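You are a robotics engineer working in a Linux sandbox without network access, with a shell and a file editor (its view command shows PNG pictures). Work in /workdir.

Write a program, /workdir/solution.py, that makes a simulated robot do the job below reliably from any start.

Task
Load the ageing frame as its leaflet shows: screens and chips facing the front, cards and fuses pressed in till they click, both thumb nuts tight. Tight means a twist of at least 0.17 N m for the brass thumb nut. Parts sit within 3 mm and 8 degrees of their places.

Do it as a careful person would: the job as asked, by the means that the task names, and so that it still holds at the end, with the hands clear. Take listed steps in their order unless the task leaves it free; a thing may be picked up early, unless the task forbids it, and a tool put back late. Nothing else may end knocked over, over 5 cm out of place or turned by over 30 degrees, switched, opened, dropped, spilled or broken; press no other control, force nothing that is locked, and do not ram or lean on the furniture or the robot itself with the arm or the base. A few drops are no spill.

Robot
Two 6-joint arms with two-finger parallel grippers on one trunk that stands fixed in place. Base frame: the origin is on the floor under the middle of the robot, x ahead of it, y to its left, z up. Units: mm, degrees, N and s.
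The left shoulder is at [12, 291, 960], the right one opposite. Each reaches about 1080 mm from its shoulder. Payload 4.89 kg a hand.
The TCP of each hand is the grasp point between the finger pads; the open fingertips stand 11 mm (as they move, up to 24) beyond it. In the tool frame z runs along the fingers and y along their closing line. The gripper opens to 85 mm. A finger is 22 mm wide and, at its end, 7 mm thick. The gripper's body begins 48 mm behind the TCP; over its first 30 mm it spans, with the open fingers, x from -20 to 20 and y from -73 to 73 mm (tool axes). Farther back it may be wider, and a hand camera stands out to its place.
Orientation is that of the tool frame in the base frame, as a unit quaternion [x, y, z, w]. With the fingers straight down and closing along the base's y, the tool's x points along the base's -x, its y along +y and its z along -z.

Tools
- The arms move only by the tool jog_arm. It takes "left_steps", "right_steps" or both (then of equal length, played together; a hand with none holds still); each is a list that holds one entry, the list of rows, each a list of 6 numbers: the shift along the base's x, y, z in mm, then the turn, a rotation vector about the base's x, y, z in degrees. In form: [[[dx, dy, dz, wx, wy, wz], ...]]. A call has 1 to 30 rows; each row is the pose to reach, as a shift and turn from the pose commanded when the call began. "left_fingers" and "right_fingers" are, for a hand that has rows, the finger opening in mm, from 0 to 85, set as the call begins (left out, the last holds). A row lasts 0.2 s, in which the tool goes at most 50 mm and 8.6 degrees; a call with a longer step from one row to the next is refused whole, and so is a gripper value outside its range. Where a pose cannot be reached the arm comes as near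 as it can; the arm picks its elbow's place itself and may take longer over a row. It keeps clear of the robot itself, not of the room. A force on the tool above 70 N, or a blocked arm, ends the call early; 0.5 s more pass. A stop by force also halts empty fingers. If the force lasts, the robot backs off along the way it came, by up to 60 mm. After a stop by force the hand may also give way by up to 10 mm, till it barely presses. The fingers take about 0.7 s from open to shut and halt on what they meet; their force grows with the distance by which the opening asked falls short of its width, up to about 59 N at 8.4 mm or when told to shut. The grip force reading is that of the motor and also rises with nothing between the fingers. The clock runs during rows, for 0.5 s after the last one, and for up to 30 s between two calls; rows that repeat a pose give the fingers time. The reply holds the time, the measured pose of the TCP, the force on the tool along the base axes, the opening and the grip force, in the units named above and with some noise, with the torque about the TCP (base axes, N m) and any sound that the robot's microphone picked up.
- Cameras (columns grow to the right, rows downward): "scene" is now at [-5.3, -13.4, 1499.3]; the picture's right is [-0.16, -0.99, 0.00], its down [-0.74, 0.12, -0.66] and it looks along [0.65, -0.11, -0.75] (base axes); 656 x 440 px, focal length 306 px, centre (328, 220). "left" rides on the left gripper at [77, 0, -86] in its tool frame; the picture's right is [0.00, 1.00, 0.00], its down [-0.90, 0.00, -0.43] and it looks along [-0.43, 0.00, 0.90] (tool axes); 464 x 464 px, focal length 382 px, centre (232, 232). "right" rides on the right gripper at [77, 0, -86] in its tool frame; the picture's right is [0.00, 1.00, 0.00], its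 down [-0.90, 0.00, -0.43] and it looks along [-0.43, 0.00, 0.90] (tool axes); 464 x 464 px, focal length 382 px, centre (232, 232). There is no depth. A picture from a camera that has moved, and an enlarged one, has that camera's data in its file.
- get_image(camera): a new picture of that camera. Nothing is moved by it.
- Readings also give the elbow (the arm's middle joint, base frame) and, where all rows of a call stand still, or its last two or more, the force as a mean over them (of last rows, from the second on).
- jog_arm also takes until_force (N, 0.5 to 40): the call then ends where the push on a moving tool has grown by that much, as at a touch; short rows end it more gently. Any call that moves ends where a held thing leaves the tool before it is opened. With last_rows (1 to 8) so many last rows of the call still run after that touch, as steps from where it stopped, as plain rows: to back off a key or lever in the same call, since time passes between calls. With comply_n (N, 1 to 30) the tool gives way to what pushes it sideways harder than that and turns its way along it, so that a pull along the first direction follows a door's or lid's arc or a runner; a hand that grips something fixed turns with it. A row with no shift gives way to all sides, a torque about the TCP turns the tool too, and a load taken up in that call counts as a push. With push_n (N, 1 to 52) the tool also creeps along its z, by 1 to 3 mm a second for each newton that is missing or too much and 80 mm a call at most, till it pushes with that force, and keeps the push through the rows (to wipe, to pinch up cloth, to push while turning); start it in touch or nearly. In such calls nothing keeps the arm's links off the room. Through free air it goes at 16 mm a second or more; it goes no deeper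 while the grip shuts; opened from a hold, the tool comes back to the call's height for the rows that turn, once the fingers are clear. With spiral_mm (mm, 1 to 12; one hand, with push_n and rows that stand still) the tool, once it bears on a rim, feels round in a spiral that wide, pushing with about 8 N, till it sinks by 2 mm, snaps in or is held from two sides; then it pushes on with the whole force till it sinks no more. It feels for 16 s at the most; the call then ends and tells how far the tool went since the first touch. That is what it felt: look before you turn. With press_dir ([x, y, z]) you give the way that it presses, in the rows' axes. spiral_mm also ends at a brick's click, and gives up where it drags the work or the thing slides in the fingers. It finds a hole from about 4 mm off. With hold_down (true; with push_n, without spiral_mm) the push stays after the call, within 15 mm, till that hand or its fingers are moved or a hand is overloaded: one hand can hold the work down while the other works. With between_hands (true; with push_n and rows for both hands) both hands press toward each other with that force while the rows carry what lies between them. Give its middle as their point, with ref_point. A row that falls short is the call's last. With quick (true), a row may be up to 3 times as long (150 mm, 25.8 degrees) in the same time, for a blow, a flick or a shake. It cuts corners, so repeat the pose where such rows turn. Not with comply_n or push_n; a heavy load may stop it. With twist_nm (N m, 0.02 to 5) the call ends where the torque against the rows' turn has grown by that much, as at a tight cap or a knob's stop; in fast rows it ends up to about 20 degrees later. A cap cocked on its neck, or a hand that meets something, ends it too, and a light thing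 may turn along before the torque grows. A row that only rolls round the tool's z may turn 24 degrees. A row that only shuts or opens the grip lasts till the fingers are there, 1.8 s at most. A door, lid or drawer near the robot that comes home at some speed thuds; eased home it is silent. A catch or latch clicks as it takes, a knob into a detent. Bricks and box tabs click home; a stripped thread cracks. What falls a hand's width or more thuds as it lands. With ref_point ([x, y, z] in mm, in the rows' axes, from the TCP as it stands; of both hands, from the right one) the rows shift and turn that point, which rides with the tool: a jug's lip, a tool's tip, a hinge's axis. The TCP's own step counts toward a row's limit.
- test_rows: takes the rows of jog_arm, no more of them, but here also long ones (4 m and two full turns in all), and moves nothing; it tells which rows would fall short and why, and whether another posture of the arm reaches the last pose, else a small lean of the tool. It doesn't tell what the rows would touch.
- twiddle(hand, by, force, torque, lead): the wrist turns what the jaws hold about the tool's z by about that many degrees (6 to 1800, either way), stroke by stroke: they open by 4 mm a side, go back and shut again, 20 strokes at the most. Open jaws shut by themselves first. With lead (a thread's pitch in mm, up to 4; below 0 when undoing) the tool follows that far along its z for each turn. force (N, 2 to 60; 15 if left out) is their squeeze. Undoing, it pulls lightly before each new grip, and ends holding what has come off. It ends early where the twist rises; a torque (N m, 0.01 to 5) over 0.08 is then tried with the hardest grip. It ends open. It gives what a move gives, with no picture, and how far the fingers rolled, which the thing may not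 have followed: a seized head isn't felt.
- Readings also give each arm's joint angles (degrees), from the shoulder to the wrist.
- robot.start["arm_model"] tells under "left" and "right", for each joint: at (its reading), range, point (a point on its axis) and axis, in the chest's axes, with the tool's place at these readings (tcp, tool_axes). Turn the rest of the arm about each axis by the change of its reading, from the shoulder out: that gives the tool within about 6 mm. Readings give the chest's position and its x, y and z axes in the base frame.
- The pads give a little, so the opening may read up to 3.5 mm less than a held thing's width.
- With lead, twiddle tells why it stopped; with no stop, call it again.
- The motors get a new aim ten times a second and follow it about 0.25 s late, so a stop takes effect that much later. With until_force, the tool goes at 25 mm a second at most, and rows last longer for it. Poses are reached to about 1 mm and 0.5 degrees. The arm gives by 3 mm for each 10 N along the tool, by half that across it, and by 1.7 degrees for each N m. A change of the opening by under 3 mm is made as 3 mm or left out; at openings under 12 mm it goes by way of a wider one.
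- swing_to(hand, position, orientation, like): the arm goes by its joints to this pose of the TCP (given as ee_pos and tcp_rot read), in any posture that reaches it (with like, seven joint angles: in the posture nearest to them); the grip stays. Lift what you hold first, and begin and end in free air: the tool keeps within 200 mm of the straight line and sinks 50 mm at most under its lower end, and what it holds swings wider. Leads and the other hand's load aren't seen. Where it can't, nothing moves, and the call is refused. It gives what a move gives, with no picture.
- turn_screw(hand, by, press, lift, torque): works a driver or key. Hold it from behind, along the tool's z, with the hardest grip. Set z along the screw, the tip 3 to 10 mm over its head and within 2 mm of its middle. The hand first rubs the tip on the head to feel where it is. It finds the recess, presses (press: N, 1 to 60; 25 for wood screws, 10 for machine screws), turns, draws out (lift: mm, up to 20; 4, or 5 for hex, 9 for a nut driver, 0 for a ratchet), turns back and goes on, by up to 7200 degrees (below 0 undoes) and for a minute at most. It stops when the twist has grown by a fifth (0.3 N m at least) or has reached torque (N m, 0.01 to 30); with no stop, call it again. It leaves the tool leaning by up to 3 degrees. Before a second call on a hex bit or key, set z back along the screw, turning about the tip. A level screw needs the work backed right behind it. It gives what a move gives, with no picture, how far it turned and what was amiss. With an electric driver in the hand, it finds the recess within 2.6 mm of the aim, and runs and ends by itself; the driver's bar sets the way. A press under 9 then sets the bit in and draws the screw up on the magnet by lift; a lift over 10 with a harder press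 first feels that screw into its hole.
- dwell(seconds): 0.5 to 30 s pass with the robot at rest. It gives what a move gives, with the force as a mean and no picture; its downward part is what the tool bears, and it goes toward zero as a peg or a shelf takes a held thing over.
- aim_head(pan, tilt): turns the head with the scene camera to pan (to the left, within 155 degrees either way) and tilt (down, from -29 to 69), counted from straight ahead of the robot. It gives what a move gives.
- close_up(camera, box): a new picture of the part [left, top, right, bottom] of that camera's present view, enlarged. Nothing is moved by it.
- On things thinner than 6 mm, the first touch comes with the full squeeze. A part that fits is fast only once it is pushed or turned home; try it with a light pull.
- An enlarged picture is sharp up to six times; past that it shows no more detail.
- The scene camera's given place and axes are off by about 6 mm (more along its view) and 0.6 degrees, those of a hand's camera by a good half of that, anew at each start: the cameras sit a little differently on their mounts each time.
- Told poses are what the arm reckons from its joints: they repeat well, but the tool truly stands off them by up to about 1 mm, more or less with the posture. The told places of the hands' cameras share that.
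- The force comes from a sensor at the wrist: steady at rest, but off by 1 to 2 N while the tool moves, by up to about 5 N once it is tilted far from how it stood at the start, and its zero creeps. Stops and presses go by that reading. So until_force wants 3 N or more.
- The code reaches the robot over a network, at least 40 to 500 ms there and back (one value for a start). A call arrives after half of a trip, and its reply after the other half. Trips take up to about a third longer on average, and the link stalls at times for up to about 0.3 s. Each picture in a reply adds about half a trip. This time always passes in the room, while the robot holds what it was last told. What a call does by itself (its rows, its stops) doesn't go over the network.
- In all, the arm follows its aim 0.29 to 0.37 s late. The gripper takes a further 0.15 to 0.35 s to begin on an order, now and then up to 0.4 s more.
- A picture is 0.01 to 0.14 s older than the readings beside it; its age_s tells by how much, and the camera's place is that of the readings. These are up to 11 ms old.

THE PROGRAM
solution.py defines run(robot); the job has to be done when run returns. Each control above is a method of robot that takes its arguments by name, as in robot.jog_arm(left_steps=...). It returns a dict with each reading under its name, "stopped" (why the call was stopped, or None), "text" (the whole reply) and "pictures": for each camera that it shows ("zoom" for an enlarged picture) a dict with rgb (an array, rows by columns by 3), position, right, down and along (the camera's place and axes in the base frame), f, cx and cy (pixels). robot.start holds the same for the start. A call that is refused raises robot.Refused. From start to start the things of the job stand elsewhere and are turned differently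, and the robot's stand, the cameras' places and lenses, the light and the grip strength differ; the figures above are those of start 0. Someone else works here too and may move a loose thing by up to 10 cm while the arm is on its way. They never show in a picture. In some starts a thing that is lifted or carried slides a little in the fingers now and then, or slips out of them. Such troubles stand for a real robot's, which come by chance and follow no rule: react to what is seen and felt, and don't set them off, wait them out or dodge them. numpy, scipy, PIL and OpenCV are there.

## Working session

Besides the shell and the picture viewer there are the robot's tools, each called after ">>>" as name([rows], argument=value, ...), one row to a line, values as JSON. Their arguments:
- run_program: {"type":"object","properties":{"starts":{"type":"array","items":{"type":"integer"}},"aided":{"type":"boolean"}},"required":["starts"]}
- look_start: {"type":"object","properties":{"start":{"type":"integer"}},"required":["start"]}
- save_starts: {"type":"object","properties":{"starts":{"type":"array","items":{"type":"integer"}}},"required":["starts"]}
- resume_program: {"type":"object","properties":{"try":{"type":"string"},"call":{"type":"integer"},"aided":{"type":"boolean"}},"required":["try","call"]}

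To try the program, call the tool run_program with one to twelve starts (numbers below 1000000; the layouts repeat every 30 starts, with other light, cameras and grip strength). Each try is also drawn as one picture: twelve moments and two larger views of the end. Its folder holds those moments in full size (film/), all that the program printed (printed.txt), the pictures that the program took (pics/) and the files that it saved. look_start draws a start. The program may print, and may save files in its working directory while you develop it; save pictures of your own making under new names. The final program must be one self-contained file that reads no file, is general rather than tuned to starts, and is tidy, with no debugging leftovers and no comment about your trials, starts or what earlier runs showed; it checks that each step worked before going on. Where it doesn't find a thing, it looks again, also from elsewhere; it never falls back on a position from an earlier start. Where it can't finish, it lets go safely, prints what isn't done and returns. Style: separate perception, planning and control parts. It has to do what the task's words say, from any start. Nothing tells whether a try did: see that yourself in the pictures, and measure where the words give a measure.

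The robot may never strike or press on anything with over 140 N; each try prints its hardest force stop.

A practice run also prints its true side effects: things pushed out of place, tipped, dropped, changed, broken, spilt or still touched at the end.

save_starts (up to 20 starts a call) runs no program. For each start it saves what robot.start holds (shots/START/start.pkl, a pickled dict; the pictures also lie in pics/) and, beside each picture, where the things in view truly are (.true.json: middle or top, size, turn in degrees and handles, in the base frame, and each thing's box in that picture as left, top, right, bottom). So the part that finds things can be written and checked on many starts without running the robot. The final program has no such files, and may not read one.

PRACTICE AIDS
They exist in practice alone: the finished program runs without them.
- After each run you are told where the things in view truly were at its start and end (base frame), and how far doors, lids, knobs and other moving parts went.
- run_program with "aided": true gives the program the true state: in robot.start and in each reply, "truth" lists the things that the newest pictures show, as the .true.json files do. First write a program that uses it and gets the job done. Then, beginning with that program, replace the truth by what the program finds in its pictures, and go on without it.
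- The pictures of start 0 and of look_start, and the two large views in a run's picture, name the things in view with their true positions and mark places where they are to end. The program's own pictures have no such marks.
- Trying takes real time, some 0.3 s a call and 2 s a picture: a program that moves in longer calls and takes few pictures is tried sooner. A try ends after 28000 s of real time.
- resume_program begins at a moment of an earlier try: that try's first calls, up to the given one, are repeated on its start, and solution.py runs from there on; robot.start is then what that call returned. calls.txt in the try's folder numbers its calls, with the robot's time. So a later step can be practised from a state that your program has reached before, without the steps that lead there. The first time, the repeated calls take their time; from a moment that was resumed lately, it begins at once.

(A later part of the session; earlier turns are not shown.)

```bash
cd /workdir && cat src/45_bench.py src/55_routes.py src/57_planner.py
```

```text
class Thing:
    """One part, where it was last seen. views are close pictures of it there; failed lists grips that went wrong."""

    def __init__(self, kind, pose, score=1.0):
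        self.kind, self.pose, self.score = kind, pose, score
        self.fitted = False
        self.studied = False
        self.views = []
        self.failed = []

    @property
    def middle(self):
        return carry(self.pose, self.kind.middle)

    @property
    def lies(self):
        return tilt_of(self.pose) > 30

    def solids(self):
        return carried(self.pose, self.kind.bulk)


def surroundings(thing, margin):
    """Points that span a part with a margin round it."""
    points = np.concatenate(thing.solids())
    return np.concatenate([points + margin * step for step in (X, -X, Y, -Y)])


class Bench:
    """What is known of the bench: the frame, the racks, the leaflet and the parts.

    ROOM is the bench's top and the wall behind it. AREA is where parts are looked for, round the frame. The hands
    stay clear of the kit that stands to its right, and of the bench's back as long as the leaflet's place isn't known.
    """

    AREA = np.array([(-430, -240, 0), (390, -240, 0), (390, 440, 0), (-430, 440, 0)], float)
    NEIGHBOUR = [box((330, 900), (-35, 440), (0, 25)), box((340, 900), (-22, 40), (0, 175)),
                 box((520, 900), (-260, 440), (0, 175)), box((280, 900), (190, 440), (0, 300))]
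    BACK = [box((-260, 280), (180, 440), (0, 300))]
    ROOM = [block(0, 0, 3000, 3000, (-40, 0)), box((-1500, 1500), (440, 540), (0, 1500))]

    def __init__(self, frame):
        self.frame = frame
        self.things, self.holders = [], []
        self.fuse_rack = self.leaflet = None
        self.last_loss = frame[:3, 3]
        self.surveyed = False

    @property
    def ground(self):
        """The frame's pose, let down onto the bench."""
        return self.frame @ shift(z=-FRAME_HEIGHT)

    @property
    def height(self):
        return self.frame[2, 3] - FRAME_HEIGHT

    def local(self, point):
        return carry(inverse(self.frame), point)

    def racks(self):
        solids = [solid for kind, pose in self.holders for solid in carried(pose, HOLDERS[kind])]
        return solids + ([] if self.fuse_rack is None else carried(self.fuse_rack, FUSE_RACK))

    def obstacles(self, but=(), unknown=False):
        """Boxes round everything but these things; with unknown, also round the places to stay out of."""
        solids = carried(self.ground, self.ROOM) + carried(self.frame, [FRAME_BODY] + SOCKETS + STUDS + PEGS) + self.racks()
        if self.leaflet is not None:
            solids += carried(self.leaflet, LEAFLET)
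        if unknown:
            solids += carried(self.ground, self.NEIGHBOUR + (self.BACK if self.leaflet is None else []))
        return solids + [solid for thing in self.things if thing not in but for solid in thing.solids()]

    def support(self, point):
        """Height of the bench, the frame or the rack's plate under a point."""
        plates = [carry(pose, HOLDERS[kind][0]) for kind, pose in self.holders] + [carry(self.frame, FRAME_BODY)]
        if self.fuse_rack is not None:
            plates.append(carry(self.fuse_rack, FUSE_RACK[0]))
        middles, axes, halves = box_frames(plates)
        under = np.all(np.abs(np.einsum("nkc,nc->nk", axes, point - middles))[:, :2] < halves[:, :2], 1)
        return float(np.max((middles + halves)[under, 2], initial=self.height))

    def is_work_area(self, view, point):
        """Whether a point lies on the kit's part of the bench, and isn't seen as a picture on the leaflet."""
        place = self.local(point)[:2]
        hiding = carried(self.ground, self.BACK) if self.leaflet is None else carried(self.leaflet, LEAFLET[:1])
        return (np.all((place > self.AREA[0, :2]) & (place < self.AREA[2, :2]))
                and not blocked(view.eye, point[None], hiding + carried(self.ground, self.NEIGHBOUR[:2]))[0])

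    def stances(self, kind, point):
        """Ways in which a part may rest near a point, as poses over the surface that bears it."""
        square = turn(Z * yaw_of(self.frame))
        if kind in HOLDERS:
            return [square @ shift(z=RACK_FLOOR)]
        if kind is NUT:
            return [np.eye(4)]
        step = {BAR: 2.0, CRADLE: 6.0, FUSE: 12.0}[kind]
        spins = [square @ turn(Z * yaw) for yaw in np.arange(0, kind.period, step)]
        if kind is not FUSE:
            return spins
        lying = [spin @ shift(z=2.6) @ turn(X * 90.0) for spin in spins]
        at_holder = self.fuse_rack is None or any(
            length((carry(self.fuse_rack, (0, y, 0)) - point)[:2]) < 12 for y in FUSE_HOLDERS)
        return lying + ([square @ shift(z=FUSE_IN_HOLDER)] if at_holder else [])

    def laid_flat(self, kind, pose):
        """A lying part's pose, laid flat on what is under its middle."""
        middle, normal = carry(pose, kind.middle), pose[:3, 1] * np.sign(pose[2, 1])
        height = self.support(middle) + np.ptp(kind.bulk[0][:, 1]) / 2
        level = Rotation.align_vectors([Z], [normal])[0].as_rotvec(degrees=True)
        return shift(*middle[:2], height) @ turn(level) @ shift(*-middle) @ pose

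    def settled(self, kind, pose):
        """A part's pose, laid flat if it nearly lies so."""
        if kind is not FUSE or abs(pose[2, 1]) < np.cos(np.radians(8)):
            return pose
        flat = self.laid_flat(kind, pose)
        return flat if length(carry(flat, kind.middle) - carry(pose, kind.middle)) < 1.5 else pose

    def loose(self, kind):
        return [thing for thing in self.things if thing.kind is kind and not thing.fitted]

    def missing(self):
        return [kind for kind in KINDS if sum(thing.kind is kind for thing in self.things) < kind.count]

    def lose(self, thing):
        self.things.remove(thing)
        self.last_loss, self.surveyed = thing.middle, False

    def agreement(self, view, thing):
        """What share of a part is in sight, and on what share of that its colour shows."""
        points = carry(thing.pose, thing.kind.spots)
        seen = view.sees(points, self.obstacles([thing]))
        if thing.kind is DISPLAY and abs(carry(inverse(thing.pose), view.eye)[1]) < 0.12 * length(view.eye - points[0]):
            seen[:] = False
        shown = sample(view.cue(thing.kind.cue), view.project(points[seen])) > 0.4
        return float(seen.mean()), float(shown.sum() / max(len(shown), 1))

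    def update(self, view, kinds=KINDS):
        """Takes in what a picture shows of the loose parts: drops those that are gone, and adds new ones."""
        for kind in kinds:
            for thing in self.loose(kind):
                in_sight, shown = self.agreement(view, thing)
                if in_sight > 0.3 and shown < 0.4:
                    log('gone', kind.name, self.local(thing.middle), in_sight, shown)  #dev
                    self.lose(thing)
            missing = kind.count - sum(thing.kind is kind for thing in self.things)
            if missing <= 0:
                continue
            known = [solid for thing in self.things if thing.kind.cue == kind.cue
                     for solid in carried(thing.pose, thing.kind.coloured)]
            found = []
            for rough, score in find_parts(view, kind, self, known):
                fit = resting_pose([view], kind, rough, self.obstacles())
                found.append(Thing(kind, self.settled(kind, fit.pose) if fit.support > 0.3 else rough, score + fit.support))
                log('found', kind.name, self.local(found[-1].middle), yaw_of(fit.pose), tilt_of(fit.pose), 'score', score, fit.support)  #dev
            self.things += [thing for thing in sorted(found, key=lambda each: -each.score) if thing.score > 1.1][:missing]
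        for thing in self.things:
            if not any(length(pose[:3, 3] - thing.pose[:3, 3]) < 15 for _, pose in self.holders):
                self.note_holder(thing)

    def note_holder(self, thing):
        """Notes the piece of rack that a card or a display stands in."""
        if thing.kind in HOLDERS and not thing.lies and thing.pose[2, 3] < self.height + 2 * RACK_FLOOR:
            pose = placed(thing.pose[:3, 3], yaw_of(self.frame))
            self.holders = [each for each in self.holders if length(each[1][:3, 3] - pose[:3, 3]) > 15]
            self.holders.append((thing.kind, pose))
def paced(poses, stride):
    """Rows along the straight stretches between poses, none longer than the stride or than the arm can turn."""
    steps = [step_between(start, end) for start, end in zip(poses, poses[1:])]
    ends = np.cumsum([0.0] + [max(length(step[:3]) / stride, length(step[3:]) / 8.0, 1e-6) for step in steps])
    rows = []
    for mark in np.linspace(0, ends[-1], int(np.ceil(ends[-1])) + 1)[1:]:
        k = min(int(np.searchsorted(ends, mark)), len(steps)) - 1
        rows.append(stepped(poses[k], steps[k] * (mark - ends[k]) / (ends[k + 1] - ends[k])))
    return rows


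def raised(pose, height):
    return shift(z=height) @ pose


def find_route(chain, start, end, carrying, obstacles, margin=15.0):
    """The way up, across and down from start to end, as low as the tool's boxes stay clear, or None."""
    def lifted(pose, level):
        rise = max(level - pose[2, 3], 0.0)
        inward = (chain.points[0] - pose[:3, 3]) * (1, 1, 0)
        for share in (0.0, 0.4, 1.0):
            via = shift(*(Z * rise + share * rise * inward / length(inward))) @ pose
            joints = chain.solve(via, relaxed=True)
            if joints is not None:
                return via, joints
        return None, None

    tightest = min(margin / 2, *(clearance(carried(pose, carrying), obstacles) - 1.0 for pose in (start, end)))
    levels = min(start[2, 3], end[2, 3]) + np.array([0, 12, 25, 38, 55, 80, 120, 170, 230, 300])
    for needed, level in itertools.product((margin, tightest), levels):
        (up, first), (over, last) = lifted(start, level), lifted(end, level)
        if up is None or over is None:
            continue
        count = int(max(length(up[:3, 3] - over[:3, 3]) / 15, np.abs(last - first).max() / 6)) + 1
        joints = np.linspace(first, last, count + 1)
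        across = [up] + [chain.forward(each)[0] for each in joints[1:-1]] + [over]
        if all(clearance(carried(pose, carrying) + chain.solids(each), obstacles) >= needed
               for pose, each in zip(across, joints)):
            return [start, up], across, [over, end]
    return None
class Move:
    """One part's trip in one hand: to its seat, or, where seat is None, to a rest on the way."""

    def __init__(self, thing, arm, grip, target, seat, cost):
        self.thing, self.arm, self.grip, self.target, self.seat, self.cost = thing, arm, grip, target, seat, cost


class Planner:
    """Chooses the arm, the grip and the rests for a part. Of the arms it needs only their kinematic chains."""

    RELAY_COST, SECOND_ARM_COST, FAILURE_COST, MAKESHIFT_COST = 6.0, 4.0, 4.0, 36.0

    def __init__(self, bench, arms):
        self.bench, self.arms = bench, arms

    def holding_cost(self, arm, grip, pose, obstacles):
        """How awkward it is to hold a part at a pose with a grip; infinite where it is out of reach or too tight."""
        tool = pose @ grip.pose
        lean = 180.0 - tilt_of(tool)
        if lean > 62 or abs(tool[2, 1]) > 0.6:
            return np.inf
        hand = hand_solids(grip.opening)
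        if clearance(carried(tool, finger_solids(grip.width) + hand), obstacles, 1.0) < 0.3:
            return np.inf
        way = [solid for height in (3, 15, 35) for solid in carried(over(tool, height), hand)]
        gap = clearance(way, obstacles, 3.0)
        joints = arm.chain.solve(tool) if gap > 0.5 else None
        if joints is None or arm.chain.solve(raised(tool, 35), relaxed=True) is None:
            return np.inf
        if clearance(arm.chain.solids(joints), obstacles, 5.0) < 5.0:
            return np.inf
        camera_low = max(-tool[2, 0], 0.0)
        return lean / 12 + 3 * camera_low + (3.0 - gap) + max(0.0, 25 - joints[2]) / 12 + abs(joints[5]) / 400

    def seating_cost(self, arm, grip, seat, pose, obstacles):
        """The same at a seat. A hard push wants the tool upright."""
        return self.holding_cost(arm, grip, pose, obstacles) + seat.clicks * (180.0 - tilt_of(pose @ grip.pose)) / 3

    def holds(self, thing):
        """Each arm with each grip, and what that choice costs by itself."""
        return [(arm, grip, grip.cost + k * self.SECOND_ARM_COST + self.FAILURE_COST * thing.failed.count(grip))
                for k, arm in enumerate(self.arms) for grip in GRIPS[thing.kind]]

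    def direct_move(self, things, seat):
        """The cheapest way to bring one of these parts to a seat in one go, or None."""
        best, least = None, np.inf
        for thing in things:
            obstacles = self.bench.obstacles([thing], unknown=True)
            for arm, grip, cost in self.holds(thing):
                cost += len(thing.failed)
                if cost + (180.0 - tilt_of(thing.pose @ grip.pose)) / 12 >= least:
                    continue
                cost += self.holding_cost(arm, grip, thing.pose, obstacles)
                for target in seat.poses(self.bench.frame) if cost < least else ():
                    total = cost + self.seating_cost(arm, grip, seat, target, obstacles)
                    if total < least:
                        best, least = Move(thing, arm, grip, target, seat, total), total
        return best

    def open_spots(self):
        """Places where a fuse can be laid down with room all round: on the frame, or else in front of it."""
        bench = self.bench
        spots = ([bench.frame @ shift(x, -45) for x in (60, -60, 0)]
                 + [bench.ground @ shift(x, -145) for x in (90, 30, -30, -90)])
        parts = [solid for thing in bench.things for solid in thing.solids()]
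        return [spot for spot in spots if clearance([carry(spot, block(0, 0, 50, 36, (0, 9)))], parts) > 0][:3]

    def rests(self, thing):
        """Poses in which a part can be put down, to be taken again another way."""
        bench, kind = self.bench, thing.kind
        poses = [pose for held, pose in bench.holders if kind in CARDS and held in (kind, PATTERN_CARD)]
        if kind is FUSE:
            lying = shift(z=2.6) @ turn(X * 90.0) @ shift(*-kind.middle)
            poses += [spot @ turn(Z * yaw) @ lying for spot in self.open_spots() for yaw in (0, 45, -45)]
            if bench.fuse_rack is not None:
                poses += [bench.fuse_rack @ shift(0, y, FUSE_IN_HOLDER) @ turn(Z * spin)
                          for y in FUSE_HOLDERS for spin in FACES]
        if kind in (CRADLE, BAR, NUT):
            poses += [bench.ground @ shift(x, y) @ turn(Z * yaw)
                      for x, y in ((0, -140), (-90, -140), (90, -140), (-210, 70), (-210, 130), (0, 145))
                      for yaw in (0, 90, 180, -90)]
        others = [solid for other in bench.things if other is not thing for solid in other.solids()]
        fixed = bench.obstacles([thing], unknown=True)
        return [pose for pose in poses if clearance(carried(pose, kind.bulk), others, 5.0) >= 5.0
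                and (stands_in_holder(kind, pose)
                     or clearance(carried(raised(pose, 1.0), kind.bulk), fixed, 1.0) > 0.5)]

    def relayed_move(self, thing, seat):
        """The first move of the cheapest way to a seat by one or two rests, or None."""
        obstacles, holds = self.bench.obstacles([thing], unknown=True), self.holds(thing)
        seats = seat.poses(self.bench.frame)
        poses = [thing.pose] + self.rests(thing)
        costs = np.array([[self.holding_cost(arm, grip, pose, obstacles) for arm, grip, _ in holds] for pose in poses]
                         + [[self.seating_cost(arm, grip, seat, pose, obstacles) for arm, grip, _ in holds]
                            for pose in seats])
        legs = costs[:, None] + costs[None] + [cost for _, _, cost in holds]
        to_go = legs.min(2)[:, -len(seats):].min(1)
        to_go = np.minimum(to_go, (legs.min(2) + to_go + self.RELAY_COST).min(1))
        totals = (legs[0] + to_go[:, None] + self.RELAY_COST + len(thing.failed))[1:-len(seats)]
        if not totals.size or totals.min() == np.inf:
            return None
        rest, hold = np.unravel_index(totals.argmin(), totals.shape)
        return Move(thing, *holds[hold][:2], poses[1 + rest], None, totals.min())

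    def makeshift_move(self, thing):
        """A move that lifts a lying fuse out of a tight spot, in any grip that holds, and lays it down in the open."""
        bench = self.bench
        obstacles = bench.obstacles([thing], unknown=True)
        offers = (pinch for pinch in pinches(thing, bench.height, obstacles)
                  if all(length(step_between(pinch.pose, other.pose) * (1, 1, 1, 0.2, 0.2, 0.2)) > 4 for other in thing.failed))
        moves = []
        for pinch, arm in itertools.product(itertools.islice(offers, 60), self.arms):
            cost = pinch.cost + self.holding_cost(arm, pinch, thing.pose, obstacles) / 4 + self.arms.index(arm)
            lowest = np.concatenate(thing.solids() + carried(thing.pose @ pinch.pose, finger_solids(pinch.opening)))[:, 2].min()
            for spot, yaw in itertools.product(self.open_spots(), (0, 60, -60)) if cost < np.inf else ():
                target = spot @ placed(0.5 * Z, yaw - yaw_of(spot)) @ shift(*-thing.middle[:2], -lowest) @ thing.pose
                if (clearance(carried(target, thing.kind.bulk), obstacles, 1.0) > 0.3
                        and self.holding_cost(arm, pinch, target, obstacles) < np.inf):
                    moves.append(Move(thing, arm, pinch, target, None, cost))
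                    break
        return min(moves, key=lambda move: move.cost, default=None)

    def plan(self, seat):
        """The next move toward filling a seat, or None."""
        things = self.bench.loose(seat.kind)
        best = self.direct_move(things, seat)
        if best is None or best.cost > 2 * self.RELAY_COST + 4:
            moves = [best] + [self.relayed_move(thing, seat) for thing in things]
            best = min((move for move in moves if move), key=lambda move: move.cost, default=None)
        if seat.kind is FUSE and (best is None or best.cost > self.MAKESHIFT_COST):
            moves = (self.makeshift_move(thing) for thing in things if thing.lies and thing.studied)
            best = next((move for move in moves if move), best)
        return best

    def is_free(self, arm, pose, opening):
        """Whether a hand can stand at a pose with room to spare."""
        joints = arm.chain.solve(pose, relaxed=True)
        return joints is not None and clearance(carried(pose, hand_solids(opening)) + arm.chain.solids(joints),
                                                self.bench.obstacles(unknown=True), 8.0) >= 8.0

    def sighting(self, arm, tool, kind):
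        """Pose near a grip, and opening, from which the hand's camera sees the part well."""
        back = 190 if kind is BAR else 55
        aside = shift(*carry(self.bench.frame, -45 * Y) - self.bench.frame[:3, 3]) if kind is DISPLAY else np.eye(4)
        for distance, rise in ((back, 0), (back, 20), (55, 20), (45, 40), (20, 60), (0, 60), (0, 90)):
            pose = aside @ raised(hover_pose(tool, distance), rise)
            if self.is_free(arm, pose, WIDE_OPEN):
                return pose, WIDE_OPEN
        return over(tool, 35), None

    def lookouts(self, point, distance, spins, camera_seats):
        """Arms and poses from which a hand's camera looks at a point, the handiest first."""
        for arm, lean, spin in itertools.product(self.arms, (0, 15, 30), spins):
            pose = viewpoint(arm.chain, camera_seats[arm], point, yaw_of(self.bench.frame) + spin, lean, distance)
            if self.is_free(arm, pose, WIDE_OPEN):
                yield arm, pose

    def press_grip(self, arm, thing, spots):
        """The handiest way to set the shut fingers on a part's top at each of these spots, or None."""
        obstacles = self.bench.obstacles([thing], unknown=True)
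        grips = [Grip((0, 0, 0), spin, lean, -11 * np.sin(np.radians(abs(lean))), 0, 0)
                 for spin in FACES + EDGES for lean in LEANS[:5]]
        costs = [sum(self.holding_cost(arm, grip, spot, obstacles) for spot in spots) for grip in grips]
        return grips[int(np.argmin(costs))] if min(costs) < np.inf else None
```

```bash
cd /workdir && cat src/10_geometry.py src/50_kinematics.py; cat off.py tmp/ed.py
```

```text
"""Loads the ageing frame as its leaflet shows: cards, fuses, clamp bar, thumb nuts, cradles, displays.

Parts of this file: geometry, the kit's dimensions, perception, planning, control, and the job's steps.
Units are mm, degrees and N. A pose is a 4 x 4 matrix.
"""
import itertools
import re

import cv2
import numpy as np
from scipy import ndimage
from scipy.optimize import least_squares
from scipy.spatial.transform import Rotation

# ======================================================================================================
# Geometry
# ======================================================================================================

X, Y, Z = np.eye(3)


def turn(rotvec):
    """Pose that turns by a rotation vector."""
    result = np.eye(4)
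    result[:3, :3] = Rotation.from_rotvec(np.radians(rotvec)).as_matrix()
    return result


def shift(x=0.0, y=0.0, z=0.0):
    result = np.eye(4)
    result[:3, 3] = x, y, z
    return result


def placed(position, yaw=0.0):
    """Upright pose at a position."""
    return shift(*position) @ turn(Z * yaw)


def nudge(six):
    """Pose from a shift and a rotation vector."""
    return shift(*six[:3]) @ turn(six[3:6])


def inverse(pose):
    result = np.eye(4)
    result[:3, :3] = pose[:3, :3].T
    result[:3, 3] = -pose[:3, :3].T @ pose[:3, 3]
    return result


def carry(pose, points):
    return np.asarray(points, float) @ pose[:3, :3].T + pose[:3, 3]


def rotvec_of(pose):
    return np.degrees(Rotation.from_matrix(pose[:3, :3]).as_rotvec())


def step_between(start, end):
    """Shift and rotation vector, in the base's axes, that lead from one pose to another."""
    return np.r_[end[:3, 3] - start[:3, 3], rotvec_of(end @ inverse(start))]


def stepped(pose, step):
    """The pose after a shift and a turn about its own origin, both in the base's axes."""
    result = turn(step[3:6]) @ pose
    result[:3, 3] = pose[:3, 3] + step[:3]
    return result


def yaw_of(pose):
    return float(np.degrees(np.arctan2(pose[1, 0], pose[0, 0])))


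def tilt_of(pose):
    return float(np.degrees(np.arccos(np.clip(pose[2, 2], -1, 1))))


def wrapped(angle, period=360.0):
    return (angle + period / 2) % period - period / 2


def length(vector):
    return float(np.linalg.norm(vector))


def box(xs, ys, zs):
    return np.array(list(itertools.product(xs, ys, zs)), float)


def block(x, y, size_x, size_y, zs):
    return box((x - size_x / 2, x + size_x / 2), (y - size_y / 2, y + size_y / 2), zs)


def cylinder(x, y, radius, zs, corners=24):
    angles = np.arange(corners) * 2 * np.pi / corners
    return np.array([(x + radius * np.cos(a), y + radius * np.sin(a), z) for z in zs for a in angles])


def chamfered(solid, size):
    """A box with its edges cut off, which stands in for rounded ones."""
    inward = size * np.sign(solid.mean(0) - solid)
    return np.concatenate([solid + inward * (1 - axis) for axis in (X, Y, Z)])


def carried(pose, solids):
    return [carry(pose, solid) for solid in solids]


def strut(start, end, radius):
    """Box round a round link between two points."""
    along = (end - start) / length(end - start)
    side = np.cross(along, Z if abs(along[2]) < 0.9 else X)
    side /= length(side)
    axes = np.array([along, side, np.cross(along, side)])
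    return start + box((-radius, length(end - start) + radius), (-radius, radius), (-radius, radius)) @ axes


def box_frames(solids):
    """Middles, axes and half sizes of boxes that are given by their corners."""
    corners = np.array(solids)
    edges = corners[:, [4, 2, 1]] - corners[:, :1]
    sizes = np.linalg.norm(edges, axis=2)
    return corners.mean(1), edges / sizes[..., None], sizes / 2


def clearance(first, second, enough=30.0):
    """Smallest gap between two sets of boxes, by their separating axes; below 0 where they overlap."""
    if not len(first) or not len(second):
        return enough
    first, second = np.array(first), np.array(second)
    apart = np.maximum(first.min(1)[:, None] - second.max(1), second.min(1) - first.max(1)[:, None])
    a, b = np.nonzero(apart.max(2) < enough)
    if not len(a):
        return enough
    (middle_a, axes_a, half_a), (middle_b, axes_b, half_b) = box_frames(first[a]), box_frames(second[b])
    crossed = np.cross(axes_a[:, :, None], axes_b[:, None]).reshape(-1, 9, 3)
    sizes = np.linalg.norm(crossed, axis=2, keepdims=True)
    axes = np.concatenate([axes_a, axes_b, np.where(sizes > 0.05, crossed / np.maximum(sizes, 0.05), Z)], 1)
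    gaps = np.abs(axes @ (middle_a - middle_b)[..., None])
    for box_axes, half in ((axes_a, half_a), (axes_b, half_b)):
        gaps -= np.abs(axes @ box_axes.transpose(0, 2, 1)) @ half[..., None]
    return float(min(gaps.max(1).min(), enough))


def blocked(eye, points, solids, grown=0.0):
    """Which of the points are hidden from an eye by one of the boxes."""
    hidden = np.zeros(len(points), bool)
    if len(solids):
        rays = points - eye
        just_before = 1 - 1.5 / np.linalg.norm(rays, axis=1)
        for middle, axes, half in zip(*box_frames(solids)):
            origin, heading = axes @ (eye - middle), rays @ axes.T + 1e-9
            first, second = (-half - grown - origin) / heading, (half + grown - origin) / heading
            near, far = np.minimum(first, second).max(1), np.maximum(first, second).min(1)
            hidden |= (near < far) & (near > 0) & (near < just_before)
    return hidden


def filling(solid, counts=(6, 3, 3)):
    """Points spread through a solid's bounds, clear of its faces."""
    low, high = solid.min(0), solid.max(0)
    return box(*[low[k] + (high[k] - low[k]) * (np.arange(counts[k]) + 1) / (counts[k] + 1) for k in range(3)])
# ======================================================================================================
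# Planning
# ======================================================================================================

class Chain:
    """An arm's kinematics, from the model that the robot gives at its start."""

    ELBOW_RESERVE, END_RESERVE = 9.0, 7.0

    def __init__(self, start, side):
        model = start["arm_model"][side]
        chest = np.eye(4)
        chest[:3, :3], chest[:3, 3] = np.array(start["chest axes"]).T, start["chest position"]
        self.used = [k for k, (low, high) in enumerate(model["range"]) if high > low]
        self.home = np.array(model["at"])[self.used]
        self.limits = np.array(model["range"])[self.used]
        self.points = carry(chest, np.array(model["point"])[self.used])
        self.axes = np.array(model["axis"])[self.used] @ chest[:3, :3].T
        self.axes /= np.linalg.norm(self.axes, axis=1, keepdims=True)
        self.crosses = [np.cross(np.eye(3), axis) for axis in self.axes]
        tool = shift(*model["tcp"])
        tool[:3, :3] = Rotation.from_matrix(np.array(model["tool_axes"]).T).as_matrix()
        self.tool = chest @ tool

    def forward(self, joints):
        """The tool's pose, and each joint's point and axis."""
        pose, link, points, axes = np.eye(4), np.eye(4), [], []
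        for point, axis, cross, angle in zip(self.points, self.axes, self.crosses, np.radians(joints - self.home)):
            points.append(pose[:3, :3] @ point + pose[:3, 3])
            axes.append(pose[:3, :3] @ axis)
            link[:3, :3] = np.eye(3) + np.sin(angle) * cross + (1 - np.cos(angle)) * cross @ cross
            link[:3, 3] = point - link[:3, :3] @ point
            pose = pose @ link
        return pose @ self.tool, np.array(points), np.array(axes)

    def solids(self, joints):
        """Boxes round the arm's links from the shoulder to the wrist."""
        _, points, axes = self.forward(joints)
        elbow = points[2] + axes[2] * ((points[1] - points[2]) @ axes[2])
        return [strut(points[1], elbow, 62), strut(points[2], points[3], 48),
                strut(points[3], points[4], 48), strut(points[4], points[5], 46)]

    def bearing(self, point):
        return float(np.degrees(np.arctan2(*(point - self.points[0])[1::-1])))

    def solve(self, target, relaxed=False):
        """Joint angles for a pose in the arm's usual posture, or None if it isn't comfortably in reach."""
        reserve = 0.3 if relaxed else 1.0
        wrist = carry(target, (0, 0, -242))
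        if length(wrist - self.points[0]) > 960:
            return None
        joints = self.home.copy()
        joints[0] += self.axes[0, 2] * (self.bearing(wrist) - self.bearing(self.tool[:3, 3]))
        relative = inverse(self.forward(joints)[0]) @ target
        roll = np.degrees(np.arctan2(relative[1, 0] - relative[0, 1], relative[0, 0] + relative[1, 1]))
        joints[5] += roll * np.sign(self.axes[5] @ self.tool[:3, 2])
        for _ in range(30):
            pose, points, axes = self.forward(joints)
            miss = step_between(pose, target) * (1, 1, 1, 4, 4, 4)
            if length(miss) < 0.3:
                joints[5] = wrapped(joints[5])
                room = np.minimum(joints - self.limits[:, 0], self.limits[:, 1] - joints)
                usual = room[2] > reserve * self.ELBOW_RESERVE and abs(joints[4] - 90) < 80 - 10 * reserve
                return joints if usual and room.min() > reserve * self.END_RESERVE else None
            slopes = np.hstack([np.radians(np.cross(axes, pose[:3, 3] - points)), 4 * axes]).T
            change = np.linalg.solve(slopes.T @ slopes + 0.003 * np.eye(6), slopes.T @ miss)
            joints += change * min(1.0, 25 / np.abs(change).max())
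            joints[2] = max(joints[2], 3.0)
        return None
"""exec(open('off.py').read()): the program's names plus replay helpers."""
import sys; sys.path.insert(0,'/workdir')
import build,replay,dev
exec(build.source()); DEV['echo']=True
Logged=lambda r,*a:r
VIEWS={}
_look=Camera.look
def _spy(self,*a,**k):
    v=_look(self,*a,**k); VIEWS[self.link.robot.dev.get('n')]=v; DEV['n']=self.link.robot.dev.get('n'); return v
Camera.look=_spy
class Still:
    """A robot that stands at one call of a logged try."""
    def __init__(s,run): s.R=replay.replies(run); s.by={n:(name,kw,r) for n,name,kw,r in s.R}; s.start=replay.full(s.R[0][3]); s.dev={}
def view_at(still,job,n,cam,parts=1):
    for k in sorted(still.by):
        if k<=n: job.link.readings.update(still.by[k][2])
    ps=[replay.picture(list(still.by[k][2]['pictures'].values())[0]) for k in range(n-parts+1,n+1)]
    return View(stitched(ps) if parts>1 else ps[0],cam.mount,[s for a in job.arms for s in a.solids()])
def station_of(run):
    """The station after its set-up in a logged try, and that try's calls."""
    e=DEV['echo']; DEV['echo']=False
    job=Job(replay.Replay(run)); job.station.set_up(); job.station.survey(); DEV['echo']=e
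    return job.station, Still(run)
def seen(st,S,n,cam='right',parts=1):
    return view_at(S,st,n,st.scene if cam=='scene' else [c for c in st.cameras.values() if c.name==cam][0],parts)
def at(st,six): return st.bench.frame@nudge(np.array(six,float))
def dry(st,verbose=True):
    """Plans the whole job on the bench as known, as if every move worked."""
    import time,copy
    out=[]
    for seat in leaflet_steps():
        for _ in range(5):
            t=time.time(); m=st.planner.plan(seat); t=time.time()-t
            if m is None: print('  NONE',seat.name,[st.bench.local(x.middle).round() for x in st.bench.loose(seat.kind)]); break
            if verbose or not m.seat or m.cost>6: print(' ',seat.name,'seat' if m.seat else ('rest',show(st,m.target).round()),m.arm.side,_fmt(m.grip.label),round(m.cost,1),'from',st.bench.local(m.thing.middle).round(),f'{t:.1f}s')
            m.thing.pose=m.target
            if m.seat: m.thing.fitted=True; break
def job_at(run,n):
    """The job with the state dumped at or before call n of a logged try, and that try's calls."""
    S=Still(run); job=Job(S); load_state(job,run,n)
    for k in sorted(S.by):
        if k<=n: job.station.link.readings.update(S.by[k][2])
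    return job,job.station,S
def held_cases(pattern='*'):
    import glob,pickle
    kinds={k.name:k for k in KINDS}
    for f in sorted(glob.glob(f'/workdir/tmp/held_{pattern}.pkl')):
        for c in pickle.load(open(f,'rb')):
            c['kind']=kinds[c['kind']]; yield c
def views_of(c): return [View(replay.picture(p),m,bl,bi) for p,m,bl,bi in c['views']]
def crop(v,solids_list,points,size=400,cue=None):
    px=v.project(points); mid=(px.min(0)+px.max(0))/2; half=max(np.ptp(px,axis=0).max()*.65,30); k=size/(2*half)
    src=np.clip(v.rgb*min(3,150/np.percentile(v.rgb,70)),0,255) if cue is None else np.dstack([np.clip(cue*255,0,255)]*3)
    M=np.array([[k,0,size/2-k*mid[0]],[0,k,size/2-k*mid[1]]])
    im=cv2.warpAffine(src.astype(np.uint8),M,(size,size),flags=cv2.INTER_CUBIC)
    for solids,col in solids_list:
        for s in solids:
            cv2.polylines(im,[np.round((np.clip(v.hull(s)[1],-3000,3000)*k+M[:,2])*16).astype(np.int32)],True,col,1,cv2.LINE_AA,4)
    return im
def sub(f,a,b,n=1):
    f='/workdir/src/'+f if not f.startswith('/') else f
    s=open(f).read(); assert s.count(a)>=1,(f,a); assert n==0 or s.count(a)==1,('many',f,a); open(f,'w').write(s.replace(a,b))
def cut(f,a,b,new=''):
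    """replaces from a up to (not including) b; b None = end of file"""
    f='/workdir/src/'+f
    s=open(f).read(); i=s.index(a); j=len(s) if b is None else s.index(b,i+1); open(f,'w').write(s[:i]+new+s[j:])
```

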